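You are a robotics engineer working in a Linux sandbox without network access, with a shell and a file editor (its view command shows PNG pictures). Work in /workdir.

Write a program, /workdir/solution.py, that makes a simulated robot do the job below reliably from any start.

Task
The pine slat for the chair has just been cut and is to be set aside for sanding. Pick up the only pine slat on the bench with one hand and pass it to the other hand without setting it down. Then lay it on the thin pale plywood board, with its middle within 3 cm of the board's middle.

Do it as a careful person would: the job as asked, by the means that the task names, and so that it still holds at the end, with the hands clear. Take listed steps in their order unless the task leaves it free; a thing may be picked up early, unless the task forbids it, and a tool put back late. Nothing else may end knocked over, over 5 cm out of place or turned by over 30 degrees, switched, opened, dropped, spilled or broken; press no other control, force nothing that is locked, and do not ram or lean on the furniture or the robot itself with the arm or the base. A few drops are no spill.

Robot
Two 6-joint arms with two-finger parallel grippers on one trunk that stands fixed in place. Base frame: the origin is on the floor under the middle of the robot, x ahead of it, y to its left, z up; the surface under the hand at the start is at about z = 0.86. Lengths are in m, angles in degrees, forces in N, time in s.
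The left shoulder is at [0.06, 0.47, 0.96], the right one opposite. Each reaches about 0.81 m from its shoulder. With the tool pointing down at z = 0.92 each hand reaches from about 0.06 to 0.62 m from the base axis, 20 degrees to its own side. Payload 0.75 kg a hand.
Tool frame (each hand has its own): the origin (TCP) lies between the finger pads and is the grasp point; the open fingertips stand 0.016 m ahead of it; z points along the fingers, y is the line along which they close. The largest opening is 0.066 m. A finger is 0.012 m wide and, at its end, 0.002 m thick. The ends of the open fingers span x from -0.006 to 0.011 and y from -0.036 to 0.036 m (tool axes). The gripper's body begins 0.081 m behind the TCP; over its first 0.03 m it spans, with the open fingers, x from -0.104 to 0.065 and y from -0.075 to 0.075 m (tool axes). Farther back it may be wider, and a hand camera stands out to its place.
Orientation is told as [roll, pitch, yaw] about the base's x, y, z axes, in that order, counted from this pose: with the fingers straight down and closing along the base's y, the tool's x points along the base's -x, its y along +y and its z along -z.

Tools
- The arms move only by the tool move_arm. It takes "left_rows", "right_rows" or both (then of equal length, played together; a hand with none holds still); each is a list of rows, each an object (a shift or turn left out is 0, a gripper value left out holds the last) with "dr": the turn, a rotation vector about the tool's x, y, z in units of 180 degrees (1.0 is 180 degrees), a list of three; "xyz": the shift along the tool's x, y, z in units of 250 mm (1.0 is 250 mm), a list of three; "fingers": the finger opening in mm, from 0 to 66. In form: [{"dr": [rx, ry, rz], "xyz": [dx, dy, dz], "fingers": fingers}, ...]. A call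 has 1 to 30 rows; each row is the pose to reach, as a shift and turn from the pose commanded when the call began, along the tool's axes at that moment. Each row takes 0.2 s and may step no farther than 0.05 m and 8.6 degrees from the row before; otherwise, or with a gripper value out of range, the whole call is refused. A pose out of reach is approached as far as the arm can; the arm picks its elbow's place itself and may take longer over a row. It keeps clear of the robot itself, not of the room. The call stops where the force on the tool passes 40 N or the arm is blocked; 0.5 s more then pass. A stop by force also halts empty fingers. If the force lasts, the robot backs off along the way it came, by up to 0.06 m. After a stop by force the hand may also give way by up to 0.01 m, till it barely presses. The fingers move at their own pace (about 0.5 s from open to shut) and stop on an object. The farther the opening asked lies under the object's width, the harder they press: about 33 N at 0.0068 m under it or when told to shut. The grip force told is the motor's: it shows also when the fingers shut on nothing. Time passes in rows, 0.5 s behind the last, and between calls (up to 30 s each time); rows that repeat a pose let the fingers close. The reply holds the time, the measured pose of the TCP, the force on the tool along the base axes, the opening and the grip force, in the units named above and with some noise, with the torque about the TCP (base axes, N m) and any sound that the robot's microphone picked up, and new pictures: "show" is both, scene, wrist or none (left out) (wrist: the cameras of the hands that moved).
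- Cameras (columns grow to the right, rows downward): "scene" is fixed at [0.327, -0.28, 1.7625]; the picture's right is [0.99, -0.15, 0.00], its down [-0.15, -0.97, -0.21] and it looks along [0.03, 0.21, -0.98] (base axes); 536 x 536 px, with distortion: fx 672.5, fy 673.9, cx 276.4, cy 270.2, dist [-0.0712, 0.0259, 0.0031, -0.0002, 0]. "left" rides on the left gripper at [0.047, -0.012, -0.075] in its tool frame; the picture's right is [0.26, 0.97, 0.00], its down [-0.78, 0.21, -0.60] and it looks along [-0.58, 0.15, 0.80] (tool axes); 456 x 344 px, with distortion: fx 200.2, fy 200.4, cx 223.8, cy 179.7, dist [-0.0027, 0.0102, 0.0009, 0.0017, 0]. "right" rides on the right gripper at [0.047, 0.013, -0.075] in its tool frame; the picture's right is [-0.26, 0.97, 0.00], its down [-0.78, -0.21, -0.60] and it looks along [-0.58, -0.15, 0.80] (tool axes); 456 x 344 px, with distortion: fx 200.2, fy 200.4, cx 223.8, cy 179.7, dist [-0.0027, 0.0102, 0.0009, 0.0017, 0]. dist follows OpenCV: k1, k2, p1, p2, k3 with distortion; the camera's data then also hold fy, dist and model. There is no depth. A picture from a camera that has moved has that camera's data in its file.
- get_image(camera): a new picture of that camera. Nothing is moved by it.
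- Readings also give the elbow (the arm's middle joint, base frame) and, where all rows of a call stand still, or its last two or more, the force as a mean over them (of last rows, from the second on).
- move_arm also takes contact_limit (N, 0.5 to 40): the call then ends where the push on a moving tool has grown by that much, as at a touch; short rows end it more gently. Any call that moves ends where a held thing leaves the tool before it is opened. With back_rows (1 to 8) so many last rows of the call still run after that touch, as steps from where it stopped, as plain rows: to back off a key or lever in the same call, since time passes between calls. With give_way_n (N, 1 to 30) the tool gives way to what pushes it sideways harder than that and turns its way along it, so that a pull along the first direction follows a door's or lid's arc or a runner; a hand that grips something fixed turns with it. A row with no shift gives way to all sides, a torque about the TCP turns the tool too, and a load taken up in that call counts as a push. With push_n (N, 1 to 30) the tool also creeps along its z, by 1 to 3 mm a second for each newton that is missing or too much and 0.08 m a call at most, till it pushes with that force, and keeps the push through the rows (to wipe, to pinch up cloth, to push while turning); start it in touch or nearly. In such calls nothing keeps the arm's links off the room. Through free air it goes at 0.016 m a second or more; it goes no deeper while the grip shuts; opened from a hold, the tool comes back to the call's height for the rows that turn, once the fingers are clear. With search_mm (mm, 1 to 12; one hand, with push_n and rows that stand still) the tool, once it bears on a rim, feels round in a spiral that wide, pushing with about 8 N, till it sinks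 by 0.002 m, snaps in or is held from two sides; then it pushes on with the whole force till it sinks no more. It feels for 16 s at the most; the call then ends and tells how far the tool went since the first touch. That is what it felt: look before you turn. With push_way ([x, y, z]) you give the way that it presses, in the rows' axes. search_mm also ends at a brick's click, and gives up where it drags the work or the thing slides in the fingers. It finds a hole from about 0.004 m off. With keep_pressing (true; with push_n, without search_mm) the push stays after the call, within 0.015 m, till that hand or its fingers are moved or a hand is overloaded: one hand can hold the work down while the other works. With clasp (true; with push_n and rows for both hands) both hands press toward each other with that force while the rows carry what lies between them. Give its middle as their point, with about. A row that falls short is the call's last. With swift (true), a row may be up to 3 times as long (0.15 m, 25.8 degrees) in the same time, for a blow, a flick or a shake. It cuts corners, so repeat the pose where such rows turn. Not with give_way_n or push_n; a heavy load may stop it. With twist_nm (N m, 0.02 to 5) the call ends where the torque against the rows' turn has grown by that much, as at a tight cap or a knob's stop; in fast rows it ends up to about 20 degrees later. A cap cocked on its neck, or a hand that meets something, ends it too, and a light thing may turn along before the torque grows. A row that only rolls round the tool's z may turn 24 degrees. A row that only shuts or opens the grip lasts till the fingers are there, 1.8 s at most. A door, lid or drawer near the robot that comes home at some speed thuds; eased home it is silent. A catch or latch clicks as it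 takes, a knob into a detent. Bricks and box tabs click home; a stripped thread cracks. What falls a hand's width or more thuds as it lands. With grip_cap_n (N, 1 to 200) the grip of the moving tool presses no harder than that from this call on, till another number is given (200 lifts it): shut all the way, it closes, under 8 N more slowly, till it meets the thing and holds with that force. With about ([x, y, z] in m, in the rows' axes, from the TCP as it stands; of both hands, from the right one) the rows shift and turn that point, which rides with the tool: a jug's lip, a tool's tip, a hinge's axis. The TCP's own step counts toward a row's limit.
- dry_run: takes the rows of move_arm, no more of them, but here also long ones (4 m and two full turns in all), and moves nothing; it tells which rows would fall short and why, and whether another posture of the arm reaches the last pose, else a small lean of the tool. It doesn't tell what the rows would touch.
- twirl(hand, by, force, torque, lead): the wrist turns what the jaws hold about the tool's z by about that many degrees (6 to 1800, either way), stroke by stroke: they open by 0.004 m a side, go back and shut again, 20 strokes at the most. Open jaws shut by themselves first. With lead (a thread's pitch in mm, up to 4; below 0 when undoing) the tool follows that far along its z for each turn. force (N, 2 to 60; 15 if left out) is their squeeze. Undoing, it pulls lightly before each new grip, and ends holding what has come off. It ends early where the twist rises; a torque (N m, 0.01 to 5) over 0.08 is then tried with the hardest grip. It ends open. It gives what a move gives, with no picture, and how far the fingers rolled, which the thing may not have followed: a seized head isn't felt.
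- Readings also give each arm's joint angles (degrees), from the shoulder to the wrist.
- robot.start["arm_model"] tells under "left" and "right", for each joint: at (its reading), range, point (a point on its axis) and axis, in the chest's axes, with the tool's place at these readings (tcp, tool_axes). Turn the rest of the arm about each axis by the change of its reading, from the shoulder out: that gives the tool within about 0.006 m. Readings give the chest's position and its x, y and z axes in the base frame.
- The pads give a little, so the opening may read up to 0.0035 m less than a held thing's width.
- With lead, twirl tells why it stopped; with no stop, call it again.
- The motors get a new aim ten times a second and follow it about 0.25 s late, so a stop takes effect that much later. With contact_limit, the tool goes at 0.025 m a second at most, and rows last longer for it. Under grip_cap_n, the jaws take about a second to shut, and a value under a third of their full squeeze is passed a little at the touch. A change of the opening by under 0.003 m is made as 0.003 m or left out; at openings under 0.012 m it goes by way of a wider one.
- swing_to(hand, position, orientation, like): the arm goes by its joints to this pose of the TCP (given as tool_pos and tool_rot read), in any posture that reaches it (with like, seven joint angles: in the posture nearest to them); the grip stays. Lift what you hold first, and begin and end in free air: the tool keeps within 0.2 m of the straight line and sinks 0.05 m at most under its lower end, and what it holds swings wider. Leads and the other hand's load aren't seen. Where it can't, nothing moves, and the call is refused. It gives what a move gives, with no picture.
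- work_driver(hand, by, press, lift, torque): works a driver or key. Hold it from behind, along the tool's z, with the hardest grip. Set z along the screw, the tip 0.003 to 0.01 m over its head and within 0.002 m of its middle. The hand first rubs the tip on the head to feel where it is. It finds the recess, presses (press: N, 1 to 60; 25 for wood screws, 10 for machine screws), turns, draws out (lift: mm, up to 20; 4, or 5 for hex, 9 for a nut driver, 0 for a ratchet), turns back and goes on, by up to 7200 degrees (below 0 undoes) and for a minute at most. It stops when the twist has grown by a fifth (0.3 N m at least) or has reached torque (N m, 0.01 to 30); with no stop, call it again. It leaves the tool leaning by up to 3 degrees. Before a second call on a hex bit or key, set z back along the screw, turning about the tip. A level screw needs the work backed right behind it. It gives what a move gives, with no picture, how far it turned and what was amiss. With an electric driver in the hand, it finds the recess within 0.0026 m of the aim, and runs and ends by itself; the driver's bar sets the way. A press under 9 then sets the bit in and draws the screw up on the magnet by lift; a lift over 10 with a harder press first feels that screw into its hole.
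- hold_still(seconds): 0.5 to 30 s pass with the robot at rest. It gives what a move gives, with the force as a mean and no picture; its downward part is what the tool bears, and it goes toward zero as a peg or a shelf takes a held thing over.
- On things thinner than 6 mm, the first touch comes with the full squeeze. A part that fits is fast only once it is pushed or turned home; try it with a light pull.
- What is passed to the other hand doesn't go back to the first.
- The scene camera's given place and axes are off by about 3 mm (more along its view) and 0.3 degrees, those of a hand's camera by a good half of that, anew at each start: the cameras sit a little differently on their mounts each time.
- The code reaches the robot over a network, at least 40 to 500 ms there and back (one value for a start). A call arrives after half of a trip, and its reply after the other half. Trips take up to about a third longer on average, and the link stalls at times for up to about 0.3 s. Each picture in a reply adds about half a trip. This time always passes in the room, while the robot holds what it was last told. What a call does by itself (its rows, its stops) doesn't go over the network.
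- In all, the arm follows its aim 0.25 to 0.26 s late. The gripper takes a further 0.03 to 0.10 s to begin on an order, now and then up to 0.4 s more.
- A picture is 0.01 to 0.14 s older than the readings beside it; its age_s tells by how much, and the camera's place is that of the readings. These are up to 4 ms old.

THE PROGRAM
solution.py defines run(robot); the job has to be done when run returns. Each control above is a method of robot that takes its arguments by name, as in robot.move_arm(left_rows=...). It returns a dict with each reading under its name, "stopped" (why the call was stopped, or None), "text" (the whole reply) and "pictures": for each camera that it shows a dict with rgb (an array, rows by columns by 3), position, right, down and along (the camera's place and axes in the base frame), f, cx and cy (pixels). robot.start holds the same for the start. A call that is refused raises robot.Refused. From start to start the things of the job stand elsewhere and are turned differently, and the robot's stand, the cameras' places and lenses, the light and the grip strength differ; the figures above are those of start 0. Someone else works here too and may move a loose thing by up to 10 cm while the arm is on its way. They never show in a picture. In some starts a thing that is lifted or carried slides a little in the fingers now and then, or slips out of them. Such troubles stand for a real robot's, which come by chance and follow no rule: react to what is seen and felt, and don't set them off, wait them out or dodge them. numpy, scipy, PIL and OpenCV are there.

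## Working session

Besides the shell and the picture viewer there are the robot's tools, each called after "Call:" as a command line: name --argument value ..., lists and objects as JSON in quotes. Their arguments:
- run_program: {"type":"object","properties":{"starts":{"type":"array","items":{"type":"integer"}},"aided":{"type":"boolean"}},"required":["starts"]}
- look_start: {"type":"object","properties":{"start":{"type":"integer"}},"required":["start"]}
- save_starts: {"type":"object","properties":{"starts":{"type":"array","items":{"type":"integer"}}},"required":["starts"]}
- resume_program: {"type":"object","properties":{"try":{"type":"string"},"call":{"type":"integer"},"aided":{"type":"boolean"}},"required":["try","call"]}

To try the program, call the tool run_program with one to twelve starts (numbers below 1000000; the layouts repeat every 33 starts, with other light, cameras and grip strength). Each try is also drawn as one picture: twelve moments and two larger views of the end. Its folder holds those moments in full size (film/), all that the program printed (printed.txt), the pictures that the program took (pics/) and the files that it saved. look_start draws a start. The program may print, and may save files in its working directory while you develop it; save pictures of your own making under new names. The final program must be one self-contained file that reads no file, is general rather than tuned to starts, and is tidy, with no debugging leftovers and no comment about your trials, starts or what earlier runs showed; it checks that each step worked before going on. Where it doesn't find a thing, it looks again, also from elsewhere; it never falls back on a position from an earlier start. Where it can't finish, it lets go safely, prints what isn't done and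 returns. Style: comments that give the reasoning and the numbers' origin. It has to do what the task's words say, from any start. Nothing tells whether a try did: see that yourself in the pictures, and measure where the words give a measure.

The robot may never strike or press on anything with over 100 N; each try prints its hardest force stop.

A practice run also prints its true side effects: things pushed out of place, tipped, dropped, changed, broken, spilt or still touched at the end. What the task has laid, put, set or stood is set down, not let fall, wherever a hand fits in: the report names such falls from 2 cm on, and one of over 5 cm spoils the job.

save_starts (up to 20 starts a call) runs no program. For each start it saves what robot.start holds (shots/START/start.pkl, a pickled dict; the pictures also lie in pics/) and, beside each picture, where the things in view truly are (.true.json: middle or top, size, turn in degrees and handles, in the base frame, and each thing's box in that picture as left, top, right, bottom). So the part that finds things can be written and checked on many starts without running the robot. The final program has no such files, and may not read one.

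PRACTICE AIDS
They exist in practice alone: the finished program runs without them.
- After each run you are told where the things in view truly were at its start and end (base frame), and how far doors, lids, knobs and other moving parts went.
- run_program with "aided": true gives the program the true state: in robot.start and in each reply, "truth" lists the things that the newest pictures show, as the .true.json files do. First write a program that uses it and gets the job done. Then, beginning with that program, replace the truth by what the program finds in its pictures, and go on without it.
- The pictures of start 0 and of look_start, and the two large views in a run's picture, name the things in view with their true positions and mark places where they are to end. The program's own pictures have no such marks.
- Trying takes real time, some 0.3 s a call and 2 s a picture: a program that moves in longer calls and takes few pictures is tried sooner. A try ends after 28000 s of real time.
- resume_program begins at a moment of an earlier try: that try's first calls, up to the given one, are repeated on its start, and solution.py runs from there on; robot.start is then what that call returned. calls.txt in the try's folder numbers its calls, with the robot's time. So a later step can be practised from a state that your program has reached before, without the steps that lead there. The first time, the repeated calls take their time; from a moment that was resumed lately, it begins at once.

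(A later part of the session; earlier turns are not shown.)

View /workdir/dev/handover_montage.png

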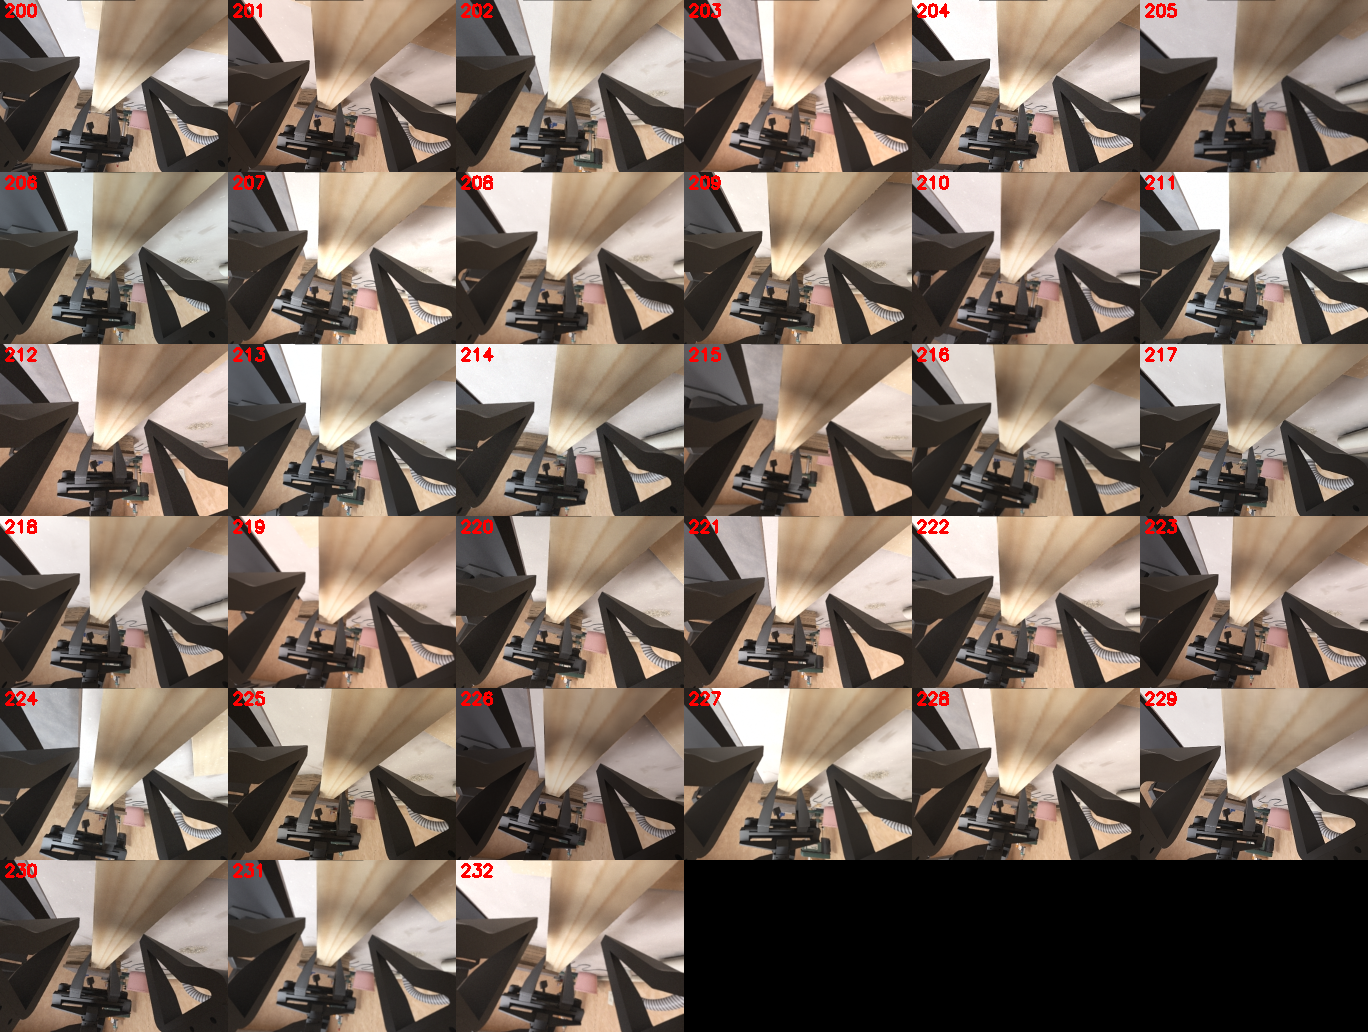

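View /workdir/runs/029_start224/film.png

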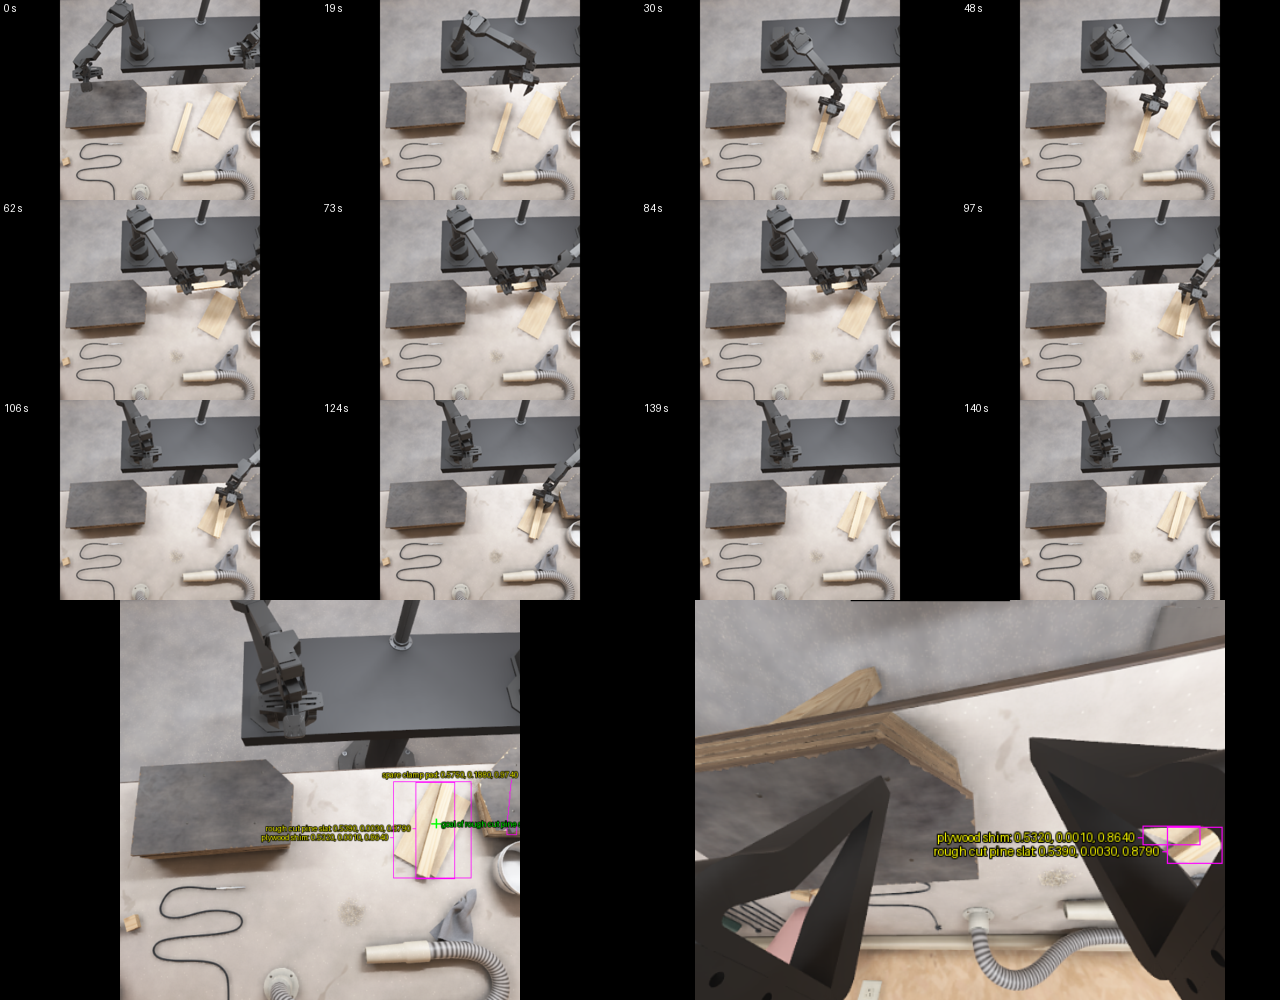

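Call:
run_program --starts '[233,234]'

```text
start 233: the program ran to its end; ended at 105 s after 46 calls; force stops 0; side effects: none; picture: runs/032_start233/film.png
truly, at the start (base frame, m): rough cut pine slat middle [0.684, -0.247, 0.87], turned -22.0 degrees; plywood shim middle [0.516, 0.033, 0.864], turned 96.0 degrees; spare clamp pad middle [0.575, 0.188, 0.974], turned -65.0 degrees; steel lacing needle middle [0.679, -0.618, 0.863], turned 90.0 degrees; white pail middle [0.68, 0.228, 0.903], turned -90.0 degrees; pine offcut middle [0.765, -0.9, 0.87], turned -70.0 degrees; lacing cord middle [0.801, -0.712, 0.863]; filler tub lid middle [0.682, 0.365, 0.972], turned -60.0 degrees; pine offcut middle [0.775, -0.97, 0.87], turned -125.0 degrees; wood filler tub middle [0.682, 0.365, 0.917], turned -60.0 degrees
truly, at the end (base frame, m): rough cut pine slat middle [0.525, 0.022, 0.879], turned -168.0 degrees; plywood shim middle [0.517, 0.026, 0.864], turned 97.0 degrees; spare clamp pad middle [0.575, 0.188, 0.974], turned -65.0 degrees; filler tub lid middle [0.682, 0.365, 0.972], turned -60.0 degrees; rubbing alcohol bottle middle [0.66, 0.475, 0.939], turned -55.0 degrees; wood filler tub middle [0.682, 0.365, 0.917], turned -60.0 degrees
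truly, parts that move: toolbox latch turns from 0 (shut) to 100 (open) degrees: 0 at the start, 0 to 0 on the way, 0 at the end
Done: the slat has been passed and lies on the middle of the board.

start 234: the program ran to its end; ended at 120 s after 59 calls; force stops 0; side effects: none; picture: runs/032_start234/film.png
truly, at the start (base frame, m): rough cut pine slat middle [0.529, -0.238, 0.87], turned -22.0 degrees; plywood shim middle [0.488, 0.039, 0.864], turned -91.0 degrees; spare clamp pad middle [0.525, 0.187, 0.974], turned -65.0 degrees; white pail middle [0.63, 0.228, 0.903], turned -90.0 degrees; filler tub lid middle [0.632, 0.365, 0.972], turned -60.0 degrees; wood filler tub middle [0.632, 0.365, 0.917], turned -60.0 degrees; steel lacing needle middle [0.629, -0.618, 0.863], turned 90.0 degrees; alcohol bottle cap middle [0.61, 0.475, 1.014], turned -55.0 degrees; rubbing alcohol bottle middle [0.61, 0.475, 0.939], turned -55.0 degrees; bar clamp middle [0.737, 0.371, 1.029], turned 39.0 degrees; bar clamp jaw middle [0.729, 0.364, 0.934], slid to -0.0006 (shut -0.016, open 0.227); bar clamp middle [0.757, 0.347, 1.027], turned 35.0 degrees; bar clamp jaw middle [0.748, 0.341, 0.928], slid to -0.0006 (shut -0.01, open 0.23); grey shop rag middle [0.748, 0.034, 0.874], its own corners [[0.674, 0.095, 0.88], [0.727, 0.035, 0.861], [0.785, -0.052, 0.861], [0.824, 0.068, 0.872]], 40% lying open; bar clamp screw handle middle [0.763, 0.392, 0.983], turned to 0.0 degrees (shut -180.0, open 1440.0); white spray bottle middle [0.736, 0.44, 0.994], turned -128.0 degrees
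truly, at the end (base frame, m): rough cut pine slat middle [0.489, 0.041, 0.879], turned -165.0 degrees; plywood shim middle [0.484, 0.048, 0.864], turned -92.0 degrees; alcohol bottle cap middle [0.61, 0.475, 1.014], turned -55.0 degrees; spare clamp pad middle [0.525, 0.187, 0.974], turned -65.0 degrees; filler tub lid middle [0.632, 0.365, 0.972], turned -60.0 degrees; rubbing alcohol bottle middle [0.61, 0.475, 0.939], turned -55.0 degrees; wood filler tub middle [0.632, 0.365, 0.917], turned -60.0 degrees; white pail middle [0.63, 0.228, 0.903], turned -90.0 degrees; toolbox lid middle [0.62, 0.7, 1.049], turned to -0.0 degrees (shut 0.0, open 105.0)
truly, parts that move: bar clamp jaw slides from -16 (shut) to 227 (open) mm: -0.6 at the start, -0.6 to -0.6 on the way, -0.6 at the end; bar clamp jaw slides from -10 (shut) to 230 (open) mm: -0.6 at the start, -0.6 to -0.6 on the way, -0.6 at the end; bar clamp screw handle turns from -180 (shut) to 1440 (open) degrees: 0 at the start, 0 to 0 on the way, 0 at the end; toolbox lid turns from 0 (shut) to 105 (open) degrees: -0 at the start, -0 to -0 on the way, -0 at the end; toolbox latch turns from 0 (shut) to 100 (open) degrees: 0 at the start, 0 to 0 on the way, 0 at the end; toolbox handle turns from 0 (shut) to 90 (open) degrees: -0 at the start, -0 to -0 on the way, -0 at the end
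Done: the slat has been passed and lies on the middle of the board.
```

```bash
cd /workdir && cmp solution.py dev/src.py && echo "solution.py is the clean source" && tail -12 solution.py
```

```text
solution.py is the clean source
                return


def run(robot):
    job = Job(robot)
    try:
        job.do()
        print("Done: the slat has been passed and lies on the middle of the board.")
    except Stuck as trouble:
        job.give_up()
        passing = "" if job.passed else "passing the slat to the other hand and "
        print(f"Not done: {passing}laying the slat on the middle of the board ({trouble}).")
```

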